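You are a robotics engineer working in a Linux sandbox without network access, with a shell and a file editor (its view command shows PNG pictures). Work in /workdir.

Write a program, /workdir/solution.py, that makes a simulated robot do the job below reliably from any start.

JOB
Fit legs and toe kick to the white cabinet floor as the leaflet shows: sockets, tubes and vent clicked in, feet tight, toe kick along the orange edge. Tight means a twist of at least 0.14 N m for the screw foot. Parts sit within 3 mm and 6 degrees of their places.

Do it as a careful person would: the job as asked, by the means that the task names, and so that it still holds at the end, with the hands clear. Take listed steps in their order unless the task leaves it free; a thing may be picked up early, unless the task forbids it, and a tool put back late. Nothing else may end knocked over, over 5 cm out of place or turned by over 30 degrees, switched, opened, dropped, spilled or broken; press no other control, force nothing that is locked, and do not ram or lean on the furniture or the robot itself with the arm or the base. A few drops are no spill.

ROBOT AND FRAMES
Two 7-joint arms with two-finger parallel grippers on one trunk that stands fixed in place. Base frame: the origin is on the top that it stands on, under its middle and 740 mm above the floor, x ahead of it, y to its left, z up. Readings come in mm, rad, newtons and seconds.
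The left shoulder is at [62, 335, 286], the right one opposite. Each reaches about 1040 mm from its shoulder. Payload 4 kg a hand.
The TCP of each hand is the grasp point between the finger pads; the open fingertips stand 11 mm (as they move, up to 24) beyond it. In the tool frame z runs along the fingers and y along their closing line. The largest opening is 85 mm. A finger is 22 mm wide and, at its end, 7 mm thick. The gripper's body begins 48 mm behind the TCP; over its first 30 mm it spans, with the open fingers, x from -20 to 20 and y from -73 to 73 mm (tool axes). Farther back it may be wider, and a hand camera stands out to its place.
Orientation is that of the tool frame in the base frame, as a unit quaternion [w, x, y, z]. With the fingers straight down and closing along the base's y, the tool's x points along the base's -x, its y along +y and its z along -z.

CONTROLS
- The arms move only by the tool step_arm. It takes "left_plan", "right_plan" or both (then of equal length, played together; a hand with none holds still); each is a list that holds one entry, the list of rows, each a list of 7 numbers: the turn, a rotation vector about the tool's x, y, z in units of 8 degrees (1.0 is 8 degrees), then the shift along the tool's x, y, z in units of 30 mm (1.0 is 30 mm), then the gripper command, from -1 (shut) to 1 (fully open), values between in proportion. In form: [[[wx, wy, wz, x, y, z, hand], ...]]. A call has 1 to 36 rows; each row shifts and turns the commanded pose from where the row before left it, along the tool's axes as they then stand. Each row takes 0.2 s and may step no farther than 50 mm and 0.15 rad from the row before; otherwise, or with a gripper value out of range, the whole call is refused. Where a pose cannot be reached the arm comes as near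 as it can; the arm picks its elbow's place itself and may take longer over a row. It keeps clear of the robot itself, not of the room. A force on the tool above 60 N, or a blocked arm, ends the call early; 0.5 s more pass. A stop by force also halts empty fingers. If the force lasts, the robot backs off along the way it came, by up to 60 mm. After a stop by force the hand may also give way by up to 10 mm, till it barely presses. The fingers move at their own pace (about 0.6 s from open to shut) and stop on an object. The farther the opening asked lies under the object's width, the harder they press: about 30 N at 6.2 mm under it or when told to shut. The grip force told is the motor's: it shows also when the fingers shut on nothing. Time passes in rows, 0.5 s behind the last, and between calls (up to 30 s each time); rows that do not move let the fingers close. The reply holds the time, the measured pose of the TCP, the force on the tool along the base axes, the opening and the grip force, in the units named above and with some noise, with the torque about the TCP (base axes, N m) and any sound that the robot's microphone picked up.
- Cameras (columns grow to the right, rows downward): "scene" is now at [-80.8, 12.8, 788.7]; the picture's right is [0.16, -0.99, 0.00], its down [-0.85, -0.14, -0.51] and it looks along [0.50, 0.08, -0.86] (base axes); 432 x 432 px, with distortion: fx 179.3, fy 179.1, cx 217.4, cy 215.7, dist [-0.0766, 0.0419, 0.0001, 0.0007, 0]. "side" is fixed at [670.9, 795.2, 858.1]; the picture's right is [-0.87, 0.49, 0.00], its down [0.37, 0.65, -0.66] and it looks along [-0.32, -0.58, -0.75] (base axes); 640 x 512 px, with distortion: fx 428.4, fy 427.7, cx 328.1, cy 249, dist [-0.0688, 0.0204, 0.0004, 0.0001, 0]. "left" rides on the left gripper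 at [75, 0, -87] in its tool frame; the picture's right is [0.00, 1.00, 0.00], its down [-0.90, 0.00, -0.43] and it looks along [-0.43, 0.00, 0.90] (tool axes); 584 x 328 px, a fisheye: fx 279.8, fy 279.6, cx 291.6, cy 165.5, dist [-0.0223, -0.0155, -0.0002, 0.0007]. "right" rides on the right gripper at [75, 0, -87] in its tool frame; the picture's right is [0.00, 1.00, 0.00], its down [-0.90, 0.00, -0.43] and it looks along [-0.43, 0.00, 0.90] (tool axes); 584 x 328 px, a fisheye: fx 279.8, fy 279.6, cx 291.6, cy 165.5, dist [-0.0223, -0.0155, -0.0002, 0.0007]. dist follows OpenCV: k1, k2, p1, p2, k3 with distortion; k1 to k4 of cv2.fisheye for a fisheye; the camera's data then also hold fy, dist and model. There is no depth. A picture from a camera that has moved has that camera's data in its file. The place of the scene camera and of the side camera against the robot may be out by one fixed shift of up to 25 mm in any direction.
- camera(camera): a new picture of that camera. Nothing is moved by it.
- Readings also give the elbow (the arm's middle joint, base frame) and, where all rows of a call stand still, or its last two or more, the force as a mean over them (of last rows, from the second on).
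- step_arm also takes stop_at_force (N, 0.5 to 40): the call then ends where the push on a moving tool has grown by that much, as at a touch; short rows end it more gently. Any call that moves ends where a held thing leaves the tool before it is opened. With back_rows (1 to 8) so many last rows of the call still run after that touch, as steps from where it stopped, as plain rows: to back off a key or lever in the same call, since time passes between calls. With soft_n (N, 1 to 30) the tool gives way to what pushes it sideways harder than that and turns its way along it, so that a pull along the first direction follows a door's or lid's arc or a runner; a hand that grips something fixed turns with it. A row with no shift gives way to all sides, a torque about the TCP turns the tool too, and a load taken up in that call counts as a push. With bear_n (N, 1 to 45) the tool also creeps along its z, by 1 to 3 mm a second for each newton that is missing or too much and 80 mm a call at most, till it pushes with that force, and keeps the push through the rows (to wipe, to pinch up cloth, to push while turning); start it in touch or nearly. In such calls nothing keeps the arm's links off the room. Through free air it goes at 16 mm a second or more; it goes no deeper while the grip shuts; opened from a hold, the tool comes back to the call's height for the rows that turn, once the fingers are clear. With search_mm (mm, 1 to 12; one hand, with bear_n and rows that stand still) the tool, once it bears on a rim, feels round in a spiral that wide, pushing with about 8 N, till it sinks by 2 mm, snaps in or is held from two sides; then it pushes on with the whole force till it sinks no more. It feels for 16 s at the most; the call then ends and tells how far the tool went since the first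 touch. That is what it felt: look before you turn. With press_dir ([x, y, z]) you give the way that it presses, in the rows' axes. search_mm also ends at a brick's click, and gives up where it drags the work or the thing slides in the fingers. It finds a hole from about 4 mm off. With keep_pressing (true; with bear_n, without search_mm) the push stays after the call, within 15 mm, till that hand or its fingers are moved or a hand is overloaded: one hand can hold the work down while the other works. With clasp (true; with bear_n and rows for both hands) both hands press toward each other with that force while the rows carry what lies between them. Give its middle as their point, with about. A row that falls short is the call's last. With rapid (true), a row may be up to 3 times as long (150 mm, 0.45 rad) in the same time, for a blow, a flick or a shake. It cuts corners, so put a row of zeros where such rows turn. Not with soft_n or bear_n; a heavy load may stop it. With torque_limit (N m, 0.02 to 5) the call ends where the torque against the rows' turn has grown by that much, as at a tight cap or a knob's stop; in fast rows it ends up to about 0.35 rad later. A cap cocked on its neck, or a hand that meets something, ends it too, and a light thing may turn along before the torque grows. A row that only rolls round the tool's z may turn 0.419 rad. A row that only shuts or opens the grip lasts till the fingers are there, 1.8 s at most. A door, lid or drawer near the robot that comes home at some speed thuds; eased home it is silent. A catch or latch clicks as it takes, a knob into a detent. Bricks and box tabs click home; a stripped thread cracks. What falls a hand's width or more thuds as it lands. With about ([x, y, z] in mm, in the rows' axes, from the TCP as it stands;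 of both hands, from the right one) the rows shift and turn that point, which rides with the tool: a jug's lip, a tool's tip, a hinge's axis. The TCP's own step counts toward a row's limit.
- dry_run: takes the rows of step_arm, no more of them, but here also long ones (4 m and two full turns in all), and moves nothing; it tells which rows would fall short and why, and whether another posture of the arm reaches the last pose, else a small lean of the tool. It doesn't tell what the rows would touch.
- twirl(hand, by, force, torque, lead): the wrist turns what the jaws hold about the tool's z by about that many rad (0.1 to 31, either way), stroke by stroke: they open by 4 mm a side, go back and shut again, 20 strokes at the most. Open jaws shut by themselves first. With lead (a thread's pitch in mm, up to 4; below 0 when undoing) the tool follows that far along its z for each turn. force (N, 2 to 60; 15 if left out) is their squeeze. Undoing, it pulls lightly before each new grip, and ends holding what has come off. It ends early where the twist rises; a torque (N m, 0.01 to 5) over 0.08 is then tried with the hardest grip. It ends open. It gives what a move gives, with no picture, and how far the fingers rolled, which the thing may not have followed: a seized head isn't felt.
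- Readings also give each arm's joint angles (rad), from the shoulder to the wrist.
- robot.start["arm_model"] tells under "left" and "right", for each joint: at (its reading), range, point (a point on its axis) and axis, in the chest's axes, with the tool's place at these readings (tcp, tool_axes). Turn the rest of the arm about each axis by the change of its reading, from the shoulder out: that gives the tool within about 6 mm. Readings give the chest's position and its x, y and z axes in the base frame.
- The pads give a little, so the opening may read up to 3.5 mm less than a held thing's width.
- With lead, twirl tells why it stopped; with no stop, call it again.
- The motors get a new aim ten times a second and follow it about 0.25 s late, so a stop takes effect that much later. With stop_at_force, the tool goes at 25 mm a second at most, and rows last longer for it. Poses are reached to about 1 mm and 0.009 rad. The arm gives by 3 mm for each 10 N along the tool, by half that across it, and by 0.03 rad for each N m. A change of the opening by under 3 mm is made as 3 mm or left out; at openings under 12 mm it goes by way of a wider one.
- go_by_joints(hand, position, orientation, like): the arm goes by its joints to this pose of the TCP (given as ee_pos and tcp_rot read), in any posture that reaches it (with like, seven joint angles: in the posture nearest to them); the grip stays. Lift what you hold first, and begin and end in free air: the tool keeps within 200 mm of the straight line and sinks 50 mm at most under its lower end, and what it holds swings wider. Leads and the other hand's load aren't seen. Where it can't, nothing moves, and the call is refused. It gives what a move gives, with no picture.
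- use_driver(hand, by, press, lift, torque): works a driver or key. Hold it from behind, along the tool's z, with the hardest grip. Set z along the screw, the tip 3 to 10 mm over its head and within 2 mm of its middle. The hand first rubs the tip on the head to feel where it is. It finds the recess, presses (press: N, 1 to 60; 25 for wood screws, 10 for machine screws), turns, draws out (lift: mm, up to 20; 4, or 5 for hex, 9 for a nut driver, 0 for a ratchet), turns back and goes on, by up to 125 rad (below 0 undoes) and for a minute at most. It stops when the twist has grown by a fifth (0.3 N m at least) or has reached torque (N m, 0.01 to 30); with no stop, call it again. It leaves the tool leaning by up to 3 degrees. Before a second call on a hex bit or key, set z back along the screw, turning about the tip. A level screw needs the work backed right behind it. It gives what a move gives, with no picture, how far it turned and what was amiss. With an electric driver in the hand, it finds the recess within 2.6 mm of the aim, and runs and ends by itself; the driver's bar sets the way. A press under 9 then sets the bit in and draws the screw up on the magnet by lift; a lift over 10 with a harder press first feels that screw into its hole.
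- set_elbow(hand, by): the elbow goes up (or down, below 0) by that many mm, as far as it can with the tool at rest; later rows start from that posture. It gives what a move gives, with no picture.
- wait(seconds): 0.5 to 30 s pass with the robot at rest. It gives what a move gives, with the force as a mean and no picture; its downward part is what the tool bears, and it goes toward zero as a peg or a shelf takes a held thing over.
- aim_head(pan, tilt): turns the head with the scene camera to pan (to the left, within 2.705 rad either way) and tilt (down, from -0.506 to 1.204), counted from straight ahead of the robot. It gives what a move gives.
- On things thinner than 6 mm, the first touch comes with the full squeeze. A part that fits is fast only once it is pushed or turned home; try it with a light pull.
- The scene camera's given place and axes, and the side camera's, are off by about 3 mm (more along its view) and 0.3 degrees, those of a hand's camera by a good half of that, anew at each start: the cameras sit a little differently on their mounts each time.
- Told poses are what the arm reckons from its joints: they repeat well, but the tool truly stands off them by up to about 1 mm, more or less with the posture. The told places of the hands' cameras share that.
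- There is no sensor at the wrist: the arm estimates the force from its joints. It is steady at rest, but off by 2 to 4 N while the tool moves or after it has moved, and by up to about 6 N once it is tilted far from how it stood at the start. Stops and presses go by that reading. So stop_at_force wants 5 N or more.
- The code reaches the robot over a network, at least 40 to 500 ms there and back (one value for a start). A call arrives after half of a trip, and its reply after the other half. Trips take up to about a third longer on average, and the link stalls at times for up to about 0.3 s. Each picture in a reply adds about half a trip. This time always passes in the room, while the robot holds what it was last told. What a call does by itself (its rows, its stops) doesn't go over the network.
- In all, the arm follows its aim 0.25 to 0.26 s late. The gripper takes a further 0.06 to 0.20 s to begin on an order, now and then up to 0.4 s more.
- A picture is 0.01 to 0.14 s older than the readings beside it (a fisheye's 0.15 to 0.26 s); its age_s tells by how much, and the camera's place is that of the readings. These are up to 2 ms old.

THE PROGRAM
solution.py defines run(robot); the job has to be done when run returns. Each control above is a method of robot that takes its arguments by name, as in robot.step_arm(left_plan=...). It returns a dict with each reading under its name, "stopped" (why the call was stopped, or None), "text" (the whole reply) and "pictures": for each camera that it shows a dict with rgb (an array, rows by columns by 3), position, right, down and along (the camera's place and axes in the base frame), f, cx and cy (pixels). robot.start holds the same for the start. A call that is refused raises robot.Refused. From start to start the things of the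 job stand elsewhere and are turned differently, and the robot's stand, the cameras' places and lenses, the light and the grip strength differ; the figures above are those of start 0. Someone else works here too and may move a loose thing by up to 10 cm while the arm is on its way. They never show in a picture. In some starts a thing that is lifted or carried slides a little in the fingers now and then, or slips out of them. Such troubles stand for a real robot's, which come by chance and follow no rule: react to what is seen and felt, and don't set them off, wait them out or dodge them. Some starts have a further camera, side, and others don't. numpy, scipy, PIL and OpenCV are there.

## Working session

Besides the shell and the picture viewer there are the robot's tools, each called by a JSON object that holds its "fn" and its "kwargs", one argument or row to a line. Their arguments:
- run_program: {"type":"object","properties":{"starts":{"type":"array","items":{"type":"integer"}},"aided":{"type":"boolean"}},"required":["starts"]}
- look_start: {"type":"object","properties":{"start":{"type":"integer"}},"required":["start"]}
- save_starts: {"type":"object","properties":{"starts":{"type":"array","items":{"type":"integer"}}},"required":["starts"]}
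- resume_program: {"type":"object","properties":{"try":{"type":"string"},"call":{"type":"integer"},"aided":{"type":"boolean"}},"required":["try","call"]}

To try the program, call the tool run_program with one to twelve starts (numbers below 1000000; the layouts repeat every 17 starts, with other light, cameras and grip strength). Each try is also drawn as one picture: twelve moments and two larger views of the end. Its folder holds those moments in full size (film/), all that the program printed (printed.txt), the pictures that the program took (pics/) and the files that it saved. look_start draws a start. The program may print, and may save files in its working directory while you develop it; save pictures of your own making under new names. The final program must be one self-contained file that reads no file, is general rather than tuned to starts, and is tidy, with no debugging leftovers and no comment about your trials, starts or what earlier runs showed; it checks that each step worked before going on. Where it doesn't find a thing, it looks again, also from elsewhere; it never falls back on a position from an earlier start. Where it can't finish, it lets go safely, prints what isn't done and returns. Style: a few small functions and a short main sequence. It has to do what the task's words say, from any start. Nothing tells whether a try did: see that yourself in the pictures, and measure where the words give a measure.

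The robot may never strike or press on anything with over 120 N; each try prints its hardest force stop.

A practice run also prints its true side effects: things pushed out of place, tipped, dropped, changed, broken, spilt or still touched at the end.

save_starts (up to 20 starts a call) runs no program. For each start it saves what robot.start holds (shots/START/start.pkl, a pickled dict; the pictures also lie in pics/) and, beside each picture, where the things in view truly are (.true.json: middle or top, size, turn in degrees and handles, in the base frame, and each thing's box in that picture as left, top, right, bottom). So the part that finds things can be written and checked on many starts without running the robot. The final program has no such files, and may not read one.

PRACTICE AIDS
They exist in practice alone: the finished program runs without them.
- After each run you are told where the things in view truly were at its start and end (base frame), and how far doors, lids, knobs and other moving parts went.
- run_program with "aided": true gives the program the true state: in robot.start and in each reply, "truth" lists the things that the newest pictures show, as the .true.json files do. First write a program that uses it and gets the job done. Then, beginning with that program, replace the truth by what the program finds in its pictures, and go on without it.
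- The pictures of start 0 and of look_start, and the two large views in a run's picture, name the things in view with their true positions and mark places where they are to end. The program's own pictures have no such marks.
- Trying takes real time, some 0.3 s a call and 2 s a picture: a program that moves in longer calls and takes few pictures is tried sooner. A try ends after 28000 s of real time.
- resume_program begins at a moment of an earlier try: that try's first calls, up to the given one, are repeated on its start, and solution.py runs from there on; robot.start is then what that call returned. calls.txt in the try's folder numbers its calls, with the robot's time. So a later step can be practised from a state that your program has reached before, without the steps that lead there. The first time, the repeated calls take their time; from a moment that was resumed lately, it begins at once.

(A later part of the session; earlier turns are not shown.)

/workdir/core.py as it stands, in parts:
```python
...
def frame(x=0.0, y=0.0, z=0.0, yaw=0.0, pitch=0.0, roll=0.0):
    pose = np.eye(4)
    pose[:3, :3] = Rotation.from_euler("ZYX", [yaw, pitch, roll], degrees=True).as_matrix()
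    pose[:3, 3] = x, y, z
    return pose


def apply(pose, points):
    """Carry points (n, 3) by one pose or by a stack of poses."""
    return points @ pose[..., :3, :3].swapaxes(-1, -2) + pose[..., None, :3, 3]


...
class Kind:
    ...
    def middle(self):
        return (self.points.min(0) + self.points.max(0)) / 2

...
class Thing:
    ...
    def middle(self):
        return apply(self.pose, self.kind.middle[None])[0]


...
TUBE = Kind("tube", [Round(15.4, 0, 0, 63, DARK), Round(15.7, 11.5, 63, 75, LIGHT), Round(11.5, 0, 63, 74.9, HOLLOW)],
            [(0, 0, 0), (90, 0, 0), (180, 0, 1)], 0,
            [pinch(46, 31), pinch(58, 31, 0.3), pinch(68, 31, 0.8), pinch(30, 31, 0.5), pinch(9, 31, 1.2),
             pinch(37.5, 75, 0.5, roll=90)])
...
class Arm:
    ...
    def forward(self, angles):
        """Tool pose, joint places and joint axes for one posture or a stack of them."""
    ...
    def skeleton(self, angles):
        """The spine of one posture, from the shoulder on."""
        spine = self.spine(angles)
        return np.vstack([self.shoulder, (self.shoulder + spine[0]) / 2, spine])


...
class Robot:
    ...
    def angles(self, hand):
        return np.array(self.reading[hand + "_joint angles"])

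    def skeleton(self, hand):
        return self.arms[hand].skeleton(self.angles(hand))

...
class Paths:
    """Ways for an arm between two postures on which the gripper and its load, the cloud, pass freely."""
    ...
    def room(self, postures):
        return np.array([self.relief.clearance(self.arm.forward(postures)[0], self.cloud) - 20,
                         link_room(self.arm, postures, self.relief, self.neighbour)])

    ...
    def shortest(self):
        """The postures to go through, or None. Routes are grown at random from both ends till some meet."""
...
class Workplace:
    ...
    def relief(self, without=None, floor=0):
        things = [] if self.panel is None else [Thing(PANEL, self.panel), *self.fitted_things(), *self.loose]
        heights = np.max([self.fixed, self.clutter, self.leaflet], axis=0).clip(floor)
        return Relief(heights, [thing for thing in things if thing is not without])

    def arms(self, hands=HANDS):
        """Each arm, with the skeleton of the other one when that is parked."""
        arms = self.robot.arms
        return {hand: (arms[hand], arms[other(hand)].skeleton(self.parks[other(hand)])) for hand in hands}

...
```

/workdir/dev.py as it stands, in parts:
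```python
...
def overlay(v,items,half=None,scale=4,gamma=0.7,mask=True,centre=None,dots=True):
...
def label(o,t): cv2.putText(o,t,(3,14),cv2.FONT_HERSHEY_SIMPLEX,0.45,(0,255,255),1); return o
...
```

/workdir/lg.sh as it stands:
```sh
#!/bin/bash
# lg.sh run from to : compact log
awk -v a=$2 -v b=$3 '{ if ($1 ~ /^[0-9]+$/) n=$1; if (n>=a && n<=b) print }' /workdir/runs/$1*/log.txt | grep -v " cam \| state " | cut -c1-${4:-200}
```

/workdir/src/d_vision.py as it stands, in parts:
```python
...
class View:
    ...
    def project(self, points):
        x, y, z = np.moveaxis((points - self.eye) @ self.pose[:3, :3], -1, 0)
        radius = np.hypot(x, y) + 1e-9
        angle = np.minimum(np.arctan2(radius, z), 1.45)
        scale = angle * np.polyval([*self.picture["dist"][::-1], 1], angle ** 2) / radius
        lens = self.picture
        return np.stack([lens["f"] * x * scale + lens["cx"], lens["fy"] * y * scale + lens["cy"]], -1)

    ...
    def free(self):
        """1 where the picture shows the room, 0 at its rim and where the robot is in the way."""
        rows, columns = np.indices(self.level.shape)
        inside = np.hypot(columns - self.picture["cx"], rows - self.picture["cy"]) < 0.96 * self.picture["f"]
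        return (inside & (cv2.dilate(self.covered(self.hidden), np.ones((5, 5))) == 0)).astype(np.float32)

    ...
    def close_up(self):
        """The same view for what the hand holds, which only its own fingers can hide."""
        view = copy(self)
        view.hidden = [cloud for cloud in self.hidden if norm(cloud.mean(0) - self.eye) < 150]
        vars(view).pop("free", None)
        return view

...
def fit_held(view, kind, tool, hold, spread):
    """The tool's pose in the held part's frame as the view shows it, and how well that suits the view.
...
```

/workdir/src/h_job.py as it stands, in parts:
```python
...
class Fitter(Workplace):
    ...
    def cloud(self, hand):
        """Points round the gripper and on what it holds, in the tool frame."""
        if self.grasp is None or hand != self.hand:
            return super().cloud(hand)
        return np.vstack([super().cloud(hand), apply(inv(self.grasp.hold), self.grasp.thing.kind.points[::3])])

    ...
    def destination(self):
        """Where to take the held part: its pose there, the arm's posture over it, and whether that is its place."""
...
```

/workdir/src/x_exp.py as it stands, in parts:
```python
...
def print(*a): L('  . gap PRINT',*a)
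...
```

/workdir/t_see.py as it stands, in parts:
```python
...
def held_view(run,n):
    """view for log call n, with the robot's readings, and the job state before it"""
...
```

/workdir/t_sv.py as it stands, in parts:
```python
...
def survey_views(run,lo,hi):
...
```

```bash
cd /workdir; ./lg.sh 023_start47 425 475 200 | head -70
```

```text
  . gap after tube(338.8,289.0,62.0) yaw-2.7 up1.00 T(-0.2,-1.0,0.0) y-107.0 t0
  . choose 1.2 right tube(584.0,-84.0,15.7) yaw-90.0 up0.00 T(-1.0,-1.0,-0.3) y90.0 t89 fit=True w31 toolz(0.00,0.50,-0.87) hold(-12,0,53) 
426 1036 step r (585.0,-88.0,99.4) F(1,1,0) w41.0  
427 1040 go_b r (583.8,-100.1,208.0) F(0,1,-2) w41.0  
428 1041 go_b r (584.1,-99.2,97.7) F(2,1,1) w41.0  
  . fit_resting 0.71 d(0.8,1.9,0.0) tube(584.5,-82.1,15.7) yaw-90.5 up0.00 T(-0.5,0.9,-0.3) y90.0 t89 
431 1046 step r (584.4,-98.1,27.4) F(1,-0,0) w41.0 stop=12 
432 1047 step r (584.5,-97.9,28.3) F(2,-1,1) w30.8  
433 1050 step r (584.0,-98.5,98.1) F(2,1,-3) w30.8  
  . fit_held 0.68 d(0.1,0.1,-0.2)(-0.0,-0.1,0.0) tube(584.1,-82.8,85.4) yaw118.2 up-0.00 T(0.1,0.2,0.4) y-155.0 t90 
  . fit_held 0.59 d(-4.3,-0.0,4.6)(-0.0,-1.6,0.0) tube(584.2,-76.2,83.8) yaw92.7 up-0.03 T(0.2,6.8,-1.2) y-155.0 t90 
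  . destination tube(220.9,294.5,62.0) yaw87.3 up1.00 final=True q(1.1,0.7,-0.0,2.1,0.4,-0.8,-0.1) 
436 1061 go_b r (220.5,282.1,467.8) F(2,1,-2) w30.8  
437 1065 go_b r (220.2,281.7,147.7) F(2,2,-3) w30.8  
  . fit_resting 0.56 d(1.3,-0.6,-0.0) cabinet floor(275.3,166.2,9.0) yaw-2.3 up1.00 T(2.3,-0.8,0.0) y-93.0 t0 
  . fit_resting 0.55 d(1.4,-0.7,-0.0) cabinet floor(275.5,166.2,9.0) yaw-2.2 up1.00 T(2.5,-0.8,0.0) y-93.0 t0 
  . hover tube(220.6,294.1,131.9) yaw87.6 up1.00 T(-0.4,-0.9,-0.1) y-92.0 t0
440 1070 step r (221.1,281.5,100.4) F(2,0,-0) w30.8 stop=9 
441 1073 step r (221.0,281.5,78.7) F(-1,1,4) w30.8 stop=9 
442 1075 step r (220.6,281.8,76.8) F(-2,-6,22) w30.8 bear=22 heard:snap
  . gap snap_in (0.1,1.7,-0.6) clicks 1
443 1077 step r (220.6,281.6,76.7) F(3,1,-1) w41.0  
444 1079 step r (221.5,282.1,132.0) F(2,1,-4) w41.0  
  . gap after tube(221.3,293.4,62.0) yaw-2.3 up1.00 T(0.3,-1.6,0.0) y-92.0 t0
  . choose 4.2 right tube(120.6,22.6,15.7) yaw-71.6 up0.00 T(0.6,-0.4,0.7) y-71.0 t90 fit=False w75 toolz(-0.25,-0.08,-0.97) hold(-10,3,38) [5s]
447 1087 step r (221.6,282.2,131.9) F(2,1,-4) w84.6  
448 1088 go_b r (222.3,282.8,183.0) F(2,2,-3) w84.6  
449 1093 go_b r (260.6,156.8,108.3) F(2,2,-1) w84.6  
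450 1098 go_b r (123.3,23.0,146.1) F(1,0,-0) w84.6  
451 1099 go_b r (123.5,23.2,96.2) F(0,0,0) w84.6  
  . fit_resting 0.71 d(-1.3,-0.1,-0.0) tube(119.3,22.6,15.7) yaw-71.5 up0.00 T(-0.7,-0.4,0.7) y-71.0 t90 
454 1104 step r (122.1,23.1,26.1) F(1,1,1) w84.6 stop=12 
455 1105 step r (122.2,23.0,26.2) F(1,1,1) w74.9  
456 1108 step r (121.8,22.8,95.8) F(-0,0,-2) w74.9  
  . fit_held 0.66 d(-0.0,0.2,-0.1)(-0.0,-0.0,0.0) tube(119.1,22.1,85.2) yaw-70.3 up0.00 T(-0.9,0.1,0.2) y47.0 t90 
  . fit_held 0.85 d(1.2,0.8,-2.3)(0.0,0.7,-0.0) tube(118.1,22.4,87.7) yaw-159.6 up0.00 T(-1.9,0.4,2.7) y47.0 t90 
  . destination tube(584.0,-84.0,15.7) yaw-0.0 up0.00 final=False q(0.4,0.8,-0.0,1.3,0.0,1.0,2.7) [5s]
459 1117 go_b r (459.9,1.0,107.0) F(-8,-9,10) w75.3 dq(0.1,-0.0,-0.1,0.1,-0.2,0.1,-0.0)  stopp:stopped (right): the arm was blocked (hand on something outside) heard:pop, pop stops:1
  !! TROUBLE the arm stopped on its way: stopped (right hand): the arm was blocked (hand on something outside); the commanded pose is now the measured one
  . gap PRINT Trying again: the arm stopped on its way: stopped (right hand): the arm was blocked (hand on something outside); the commanded pose is now the measured one.
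460 1120 step r (461.0,5.4,162.7) F(0,1,-2) w75.3  stops:1
  . destination tube(190.0,-110.0,15.7) yaw-90.0 up0.00 final=False q(1.1,0.4,-0.0,2.2,0.2,0.8,0.3) [5s]
461 1133 go_b r (190.4,-107.1,145.5) F(1,1,0) w75.3  stops:1
462 1135 go_b r (190.0,-107.4,95.9) F(0,0,1) w75.3  stops:1
463 1136 wait r (190.2,-107.3,96.0) F(0,0,1) w75.3  stops:1
465 1139 step r (190.1,-107.6,41.3) F(-0,-0,1) w75.3 stop=8 stops:1
466 1141 step r (190.1,-107.0,25.8) F(-0,0,1) w75.3 stop=6 stops:1
467 1142 step r (190.1,-107.1,25.7) F(-0,0,2) w85.0  stops:1
468 1145 step r (190.1,-107.3,94.9) F(0,1,-1) w85.0  stops:1
469 1146 wait r (190.0,-107.5,94.8) F(0,0,-1) w85.0  stops:1
  . gap after tube(221.3,293.4,62.0) yaw-2.3 up1.00 T(-6.7,13.4,0.0) y-83.0 t0
  . choose 2.3 left tube(190.0,-110.0,15.7) yaw-90.0 up0.00 T(0.0,-10.0,-0.3) y-1.0 t89 fit=True w31 toolz(0.50,0.00,-0.87) hold(-11,6,53) 
471 1151 go_b r (363.3,-352.7,209.2) F(0,1,0) w85.0  stops:1
472 1154 go_b r (180.2,-604.5,339.9) F(2,1,0) w85.0 dq(0.2,-0.0,0.2,0.0,0.0,0.0,-0.0)  stops:1
473 1155 step l (180.3,603.3,340.0) F(1,0,-1) w41.0  stops:1
474 1160 go_b l (419.1,346.2,247.0) F(0,-0,-1) w41.0  stops:1
475 1165 go_b l (174.4,-110.4,147.6) F(-2,1,-0) w41.0  stops:1
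```

View /workdir/runs/023_start47/film.png

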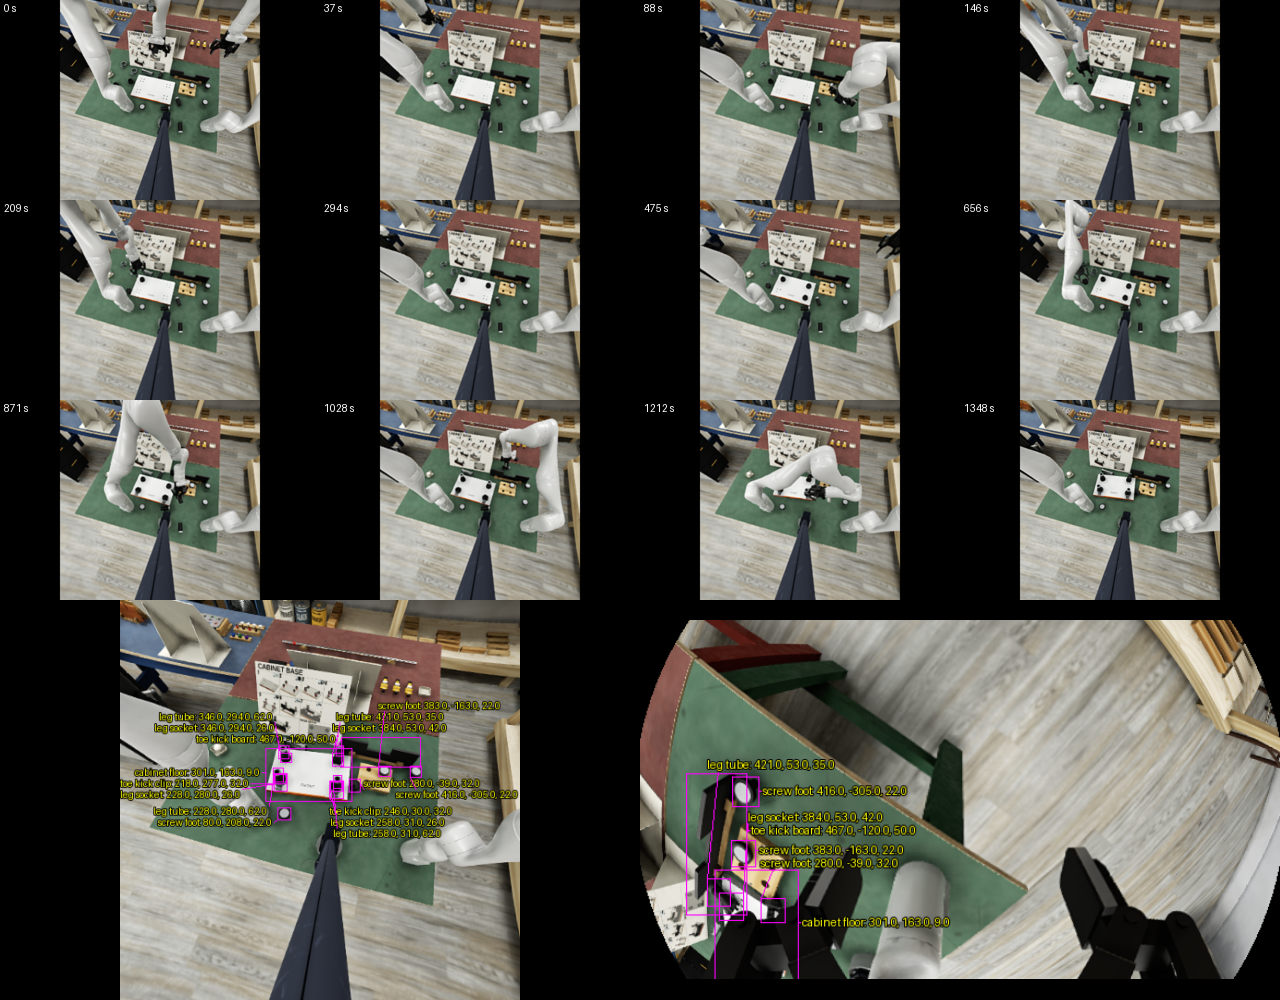

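```bash
cd /workdir; grep -n "^45[6-9]\|^460" runs/023_start47/calls.txt | cut -c1-400; cat > t1.py <<'E'
from t_sv import *
v,j=held_view('023_start47',458); j2=v.after; j2.robot.reading=j.robot.reading; j=j2
r=j.robot; print(j.hand,r.angles('right'),j.grasp.width,[ (k.name,p[:2,3]) for k,p in j.fitted if k is TUBE])
pose,posture,final=j.destination(); print(posture)
arm=r.arms['right']
P=Paths(arm,r.angles('right'),posture,j.relief(floor=45),j.cloud('right'),r.skeleton('left')); path=P.shortest(); print(path)
a=r.angles('right')
for b in path:
    Q=np.linspace(a,b,16); T=arm.forward(Q)[0]; R=P.room(Q)
    for t,x in zip(T,R.T): print(t[:3,3],t[:3,2],x)
    a=b
E
python3 t1.py
```

```text
456:456 1108.3 s step_arm
457:457 1109.4 s wait
458:458 1109.5 s camera
459:459 1117.4 s go_by_joints
460:460 1120.4 s step_arm
right [ 1.27  0.54  0.07  1.97 -0.32  0.83  2.5 ] 75 [('tube', array([  59., -125.])), ('tube', array([ 59., 125.])), ('tube', array([-59., 125.]))]
[ 0.44  0.83 -0.    1.29  0.    1.02  2.7 ]
[array([ 0.44,  0.83, -0.  ,  1.29,  0.  ,  1.02,  2.7 ])]
[121.66  22.12  95.74] [-0.24 -0.08 -0.97] [-728.73  107.69]
[149.34  31.83  95.16] [-0.23 -0.07 -0.97] [  3.83 105.77]
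[178.21  39.45  94.66] [-0.22 -0.05 -0.97] [  2.72 174.41]
[208.13  44.88  94.23] [-0.21 -0.04 -0.98] [  2.42 174.63]
[238.93  48.01  93.87] [-0.2  -0.03 -0.98] [  1.89 174.89]
[270.46  48.77  93.6 ] [-0.18 -0.02 -0.98] [  1.49 175.2 ]
[302.53  47.07  93.41] [-0.16 -0.01 -0.99] [-48.67 121.06]
[334.96  42.87  93.32] [-0.15  0.   -0.99] [-52.73 175.97]
[367.57  36.1   93.33] [-0.13  0.01 -0.99] [  0.98 176.43]
[400.16  26.74  93.43] [-0.11  0.01 -0.99] [  1.06 176.94]
[432.53  14.76  93.65] [-0.09  0.02 -1.  ] [-26.95 177.51]
[464.49   0.16  93.97] [-0.07  0.02 -1.  ] [-47.89 178.13]
[495.82 -17.07  94.41] [-0.05  0.01 -1.  ] [-39.27 178.81]
[526.33 -36.89  94.98] [-0.04  0.01 -1.  ] [  3.01 179.54]
[555.8  -59.27  95.66] [-0.02  0.01 -1.  ] [  3.92 180.33]
[584.04 -84.16  96.47] [ 0.  0. -1.] [  5.   181.17]
```

```bash
cd /workdir; ./lg.sh 023_start45 268 400 210 | grep -v "go_b\|fit_held\|find [sfcv][ouoleb]\|find toe" | grep -n "tube\|TROUBLE" | cut -c1-230 | head -40
```

```text
3:  . hover tube(382.5,246.0,132.1) yaw75.3 up1.00 T(-3.5,-16.0,0.1) y-104.0 t24
10:  !! TROUBLE the tube has slipped out
12:  . gap PRINT Trying again: the tube has slipped out.
15:  . find tube 0.91(396,327,0) 0.69(395,333,-10) 0.63(490,257,0) 0.57(381,221,10) 0.57(382,44,10) 0.55(385,227,-10) 0.53(379,254,10) 
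16:  . choose 2.6 right tube(160.5,-358.2,15.7) yaw-96.8 up0.00 T(3.5,0.8,0.7) y-97.0 t90 fit=True w31 toolz(0.08,0.70,-0.71) hold(-10,0,56) [7s]
18:  . fit_resting 0.86 d(-2.7,-0.3,-0.0) tube(157.9,-358.5,15.7) yaw-96.6 up0.00 T(0.9,0.5,0.7) y-97.0 t90 
22:  . destination tube(383.9,246.0,62.0) yaw74.9 up1.00 final=True q(0.8,0.7,-0.3,1.8,1.0,-0.1,2.5) 
25:  . hover tube(384.1,245.8,132.0) yaw75.1 up1.00 T(0.1,-0.2,0.0) y-104.0 t2
32:  . gap after tube(383.5,245.6,62.0) yaw-0.0 up1.00 T(0.5,-0.4,-0.0) y-104.0 t0
33:  . choose 2.9 right tube(440.8,-307.9,15.7) yaw36.1 up0.00 T(2.8,0.1,0.7) y36.0 t90 fit=False w31 toolz(-0.00,-0.00,-1.00) hold(-14,0,46) [15s]
35:  . fit_resting 0.65 d(-2.3,-0.4,-0.0) tube(438.4,-308.0,15.7) yaw36.5 up0.00 T(0.4,-0.0,0.7) y36.0 t90 
39:  . destination tube(324.5,120.6,33.7) yaw-180.0 up0.00 final=False q(1.1,0.7,-0.0,1.5,0.0,0.9,2.1) [7s]
44:  . gap after tube(383.5,245.6,62.0) yaw-0.0 up1.00 T(0.5,-0.4,-0.0) y-104.0 t0
45:  . choose 1.1 right tube(324.5,120.6,33.7) yaw-180.0 up0.00 T(-1.5,-0.4,0.7) y138.0 t90 fit=True w31 toolz(0.71,-0.00,-0.71) hold(-10,0,56) [3s]
47:  . fit_resting 0.74 d(2.0,0.5,0.0) tube(326.5,120.9,33.7) yaw-179.7 up0.00 T(0.5,-0.1,0.7) y138.0 t90 
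51:  . destination tube(265.5,245.6,62.0) yaw75.0 up1.00 final=True q(1.1,0.6,-0.1,2.0,0.2,-0.3,-0.1) 
54:  . hover tube(265.6,245.1,132.1) yaw75.0 up1.00 T(1.6,2.1,2.1) y-105.0 t2
62:  . gap after tube(266.0,246.6,62.0) yaw-0.0 up1.00 T(1.0,1.6,-0.0) y-105.0 t0
63:  . choose 3.9 left tube(396.8,327.2,15.7) yaw-82.7 up0.00 T(0.8,8.2,-11.3) y-90.0 t69 fit=False w31 toolz(0.03,-0.26,-0.97) hold(-14,0,26) [9s]
65:  . fit_resting 0.30 d(0.8,-4.8,0.0) tube(395.6,322.1,15.7) yaw-85.8 up0.00 T(-0.4,3.1,-11.3) y-90.0 t69 
66:  . find tube 0.94(396,320,0) 0.80(492,257,0) 0.72(253,247,0) 0.70(396,330,-10) 0.59(263,246,10) 0.50(284,255,-10) 0.49(291,261,10) 
```

```bash
cd /workdir; cat > t1.py <<'E'
from t_sv import *
def crops(run,lo,hi,p,half=70,scale=2,mx=6):
    vs,j=survey_views(run,lo,hi); out=[]
    for v in vs:
        c=v.project(np.array([p],float))[0]; d=norm(v.eye-p)
        if d<400 and 20<c[0]<564 and 20<c[1]<308 and v.free[int(c[1]),int(c[0])]>0: out.append(label(overlay(v,[(TUBE,frame(*p))],half=half,scale=scale,centre=c,dots=False,mask=False,gamma=0.75),'%d d%d'%(v.n,d)))
    out=out[:mx]
    return np.hstack(out+[0*out[0]]*(mx-len(out)))
if __name__=='__main__':
    cv2.imwrite('v/a.png',np.vstack([crops('023_start45',277,300,(396,319,27),55,2),crops('023_start47',153,184,(194,378,18),55,2),crops('023_start40',455,470,(476,-267,60),110,1)]))
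E
python3 t1.py
```

```text
(no output)
```

View /workdir/v/a.png

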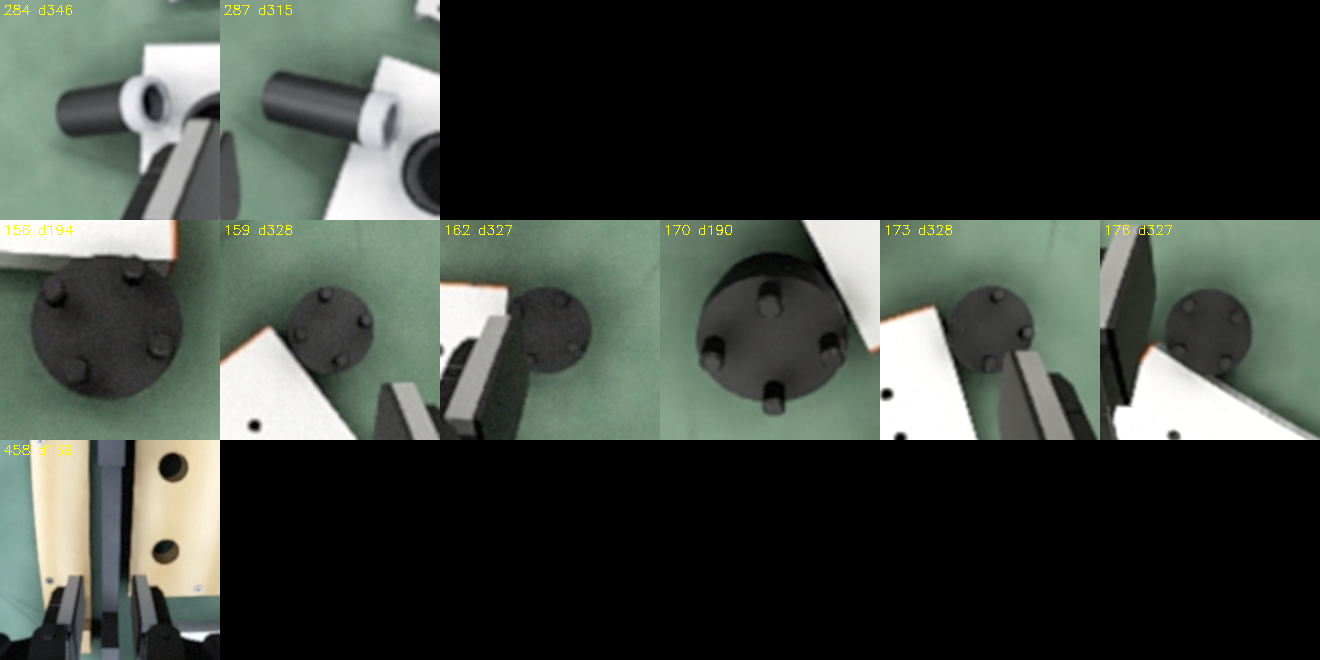

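```bash
cd /workdir; cat > t1.py <<'E'
from t_sv import *
ims=[]
L=open('runs/023_start45/log.txt').read().split('\n'); i=[i for i,l in enumerate(L) if 'hover tube' in l and 't24' in l][0]; n45=max(int(x.split()[0]) for x in L[i-12:i] if re.match(r'\d+ cam',x))
for run,n in (('022_start17',269),('022_start32',312),('022_start33',344),('023_start45',n45)):
    v,j=held_view(run,n); g=j.grasp; v=v.close_up()
    h,sh=fit_held(v,TUBE,v.tool,g.hold,(0.5,3,5,6,.01)); c=v.project(apply(v.tool@inv(g.hold),TUBE.middle[None]))[0]
    ims.append(np.vstack([overlay(v,[(TUBE,v.tool@inv(x))],half=100,scale=1.6,centre=c,mask=False) for x in (g.hold,h)]))
cv2.imwrite('v/a.png',np.hstack(ims)); print(n45)
E
python3 t1.py
```

```text
271
```

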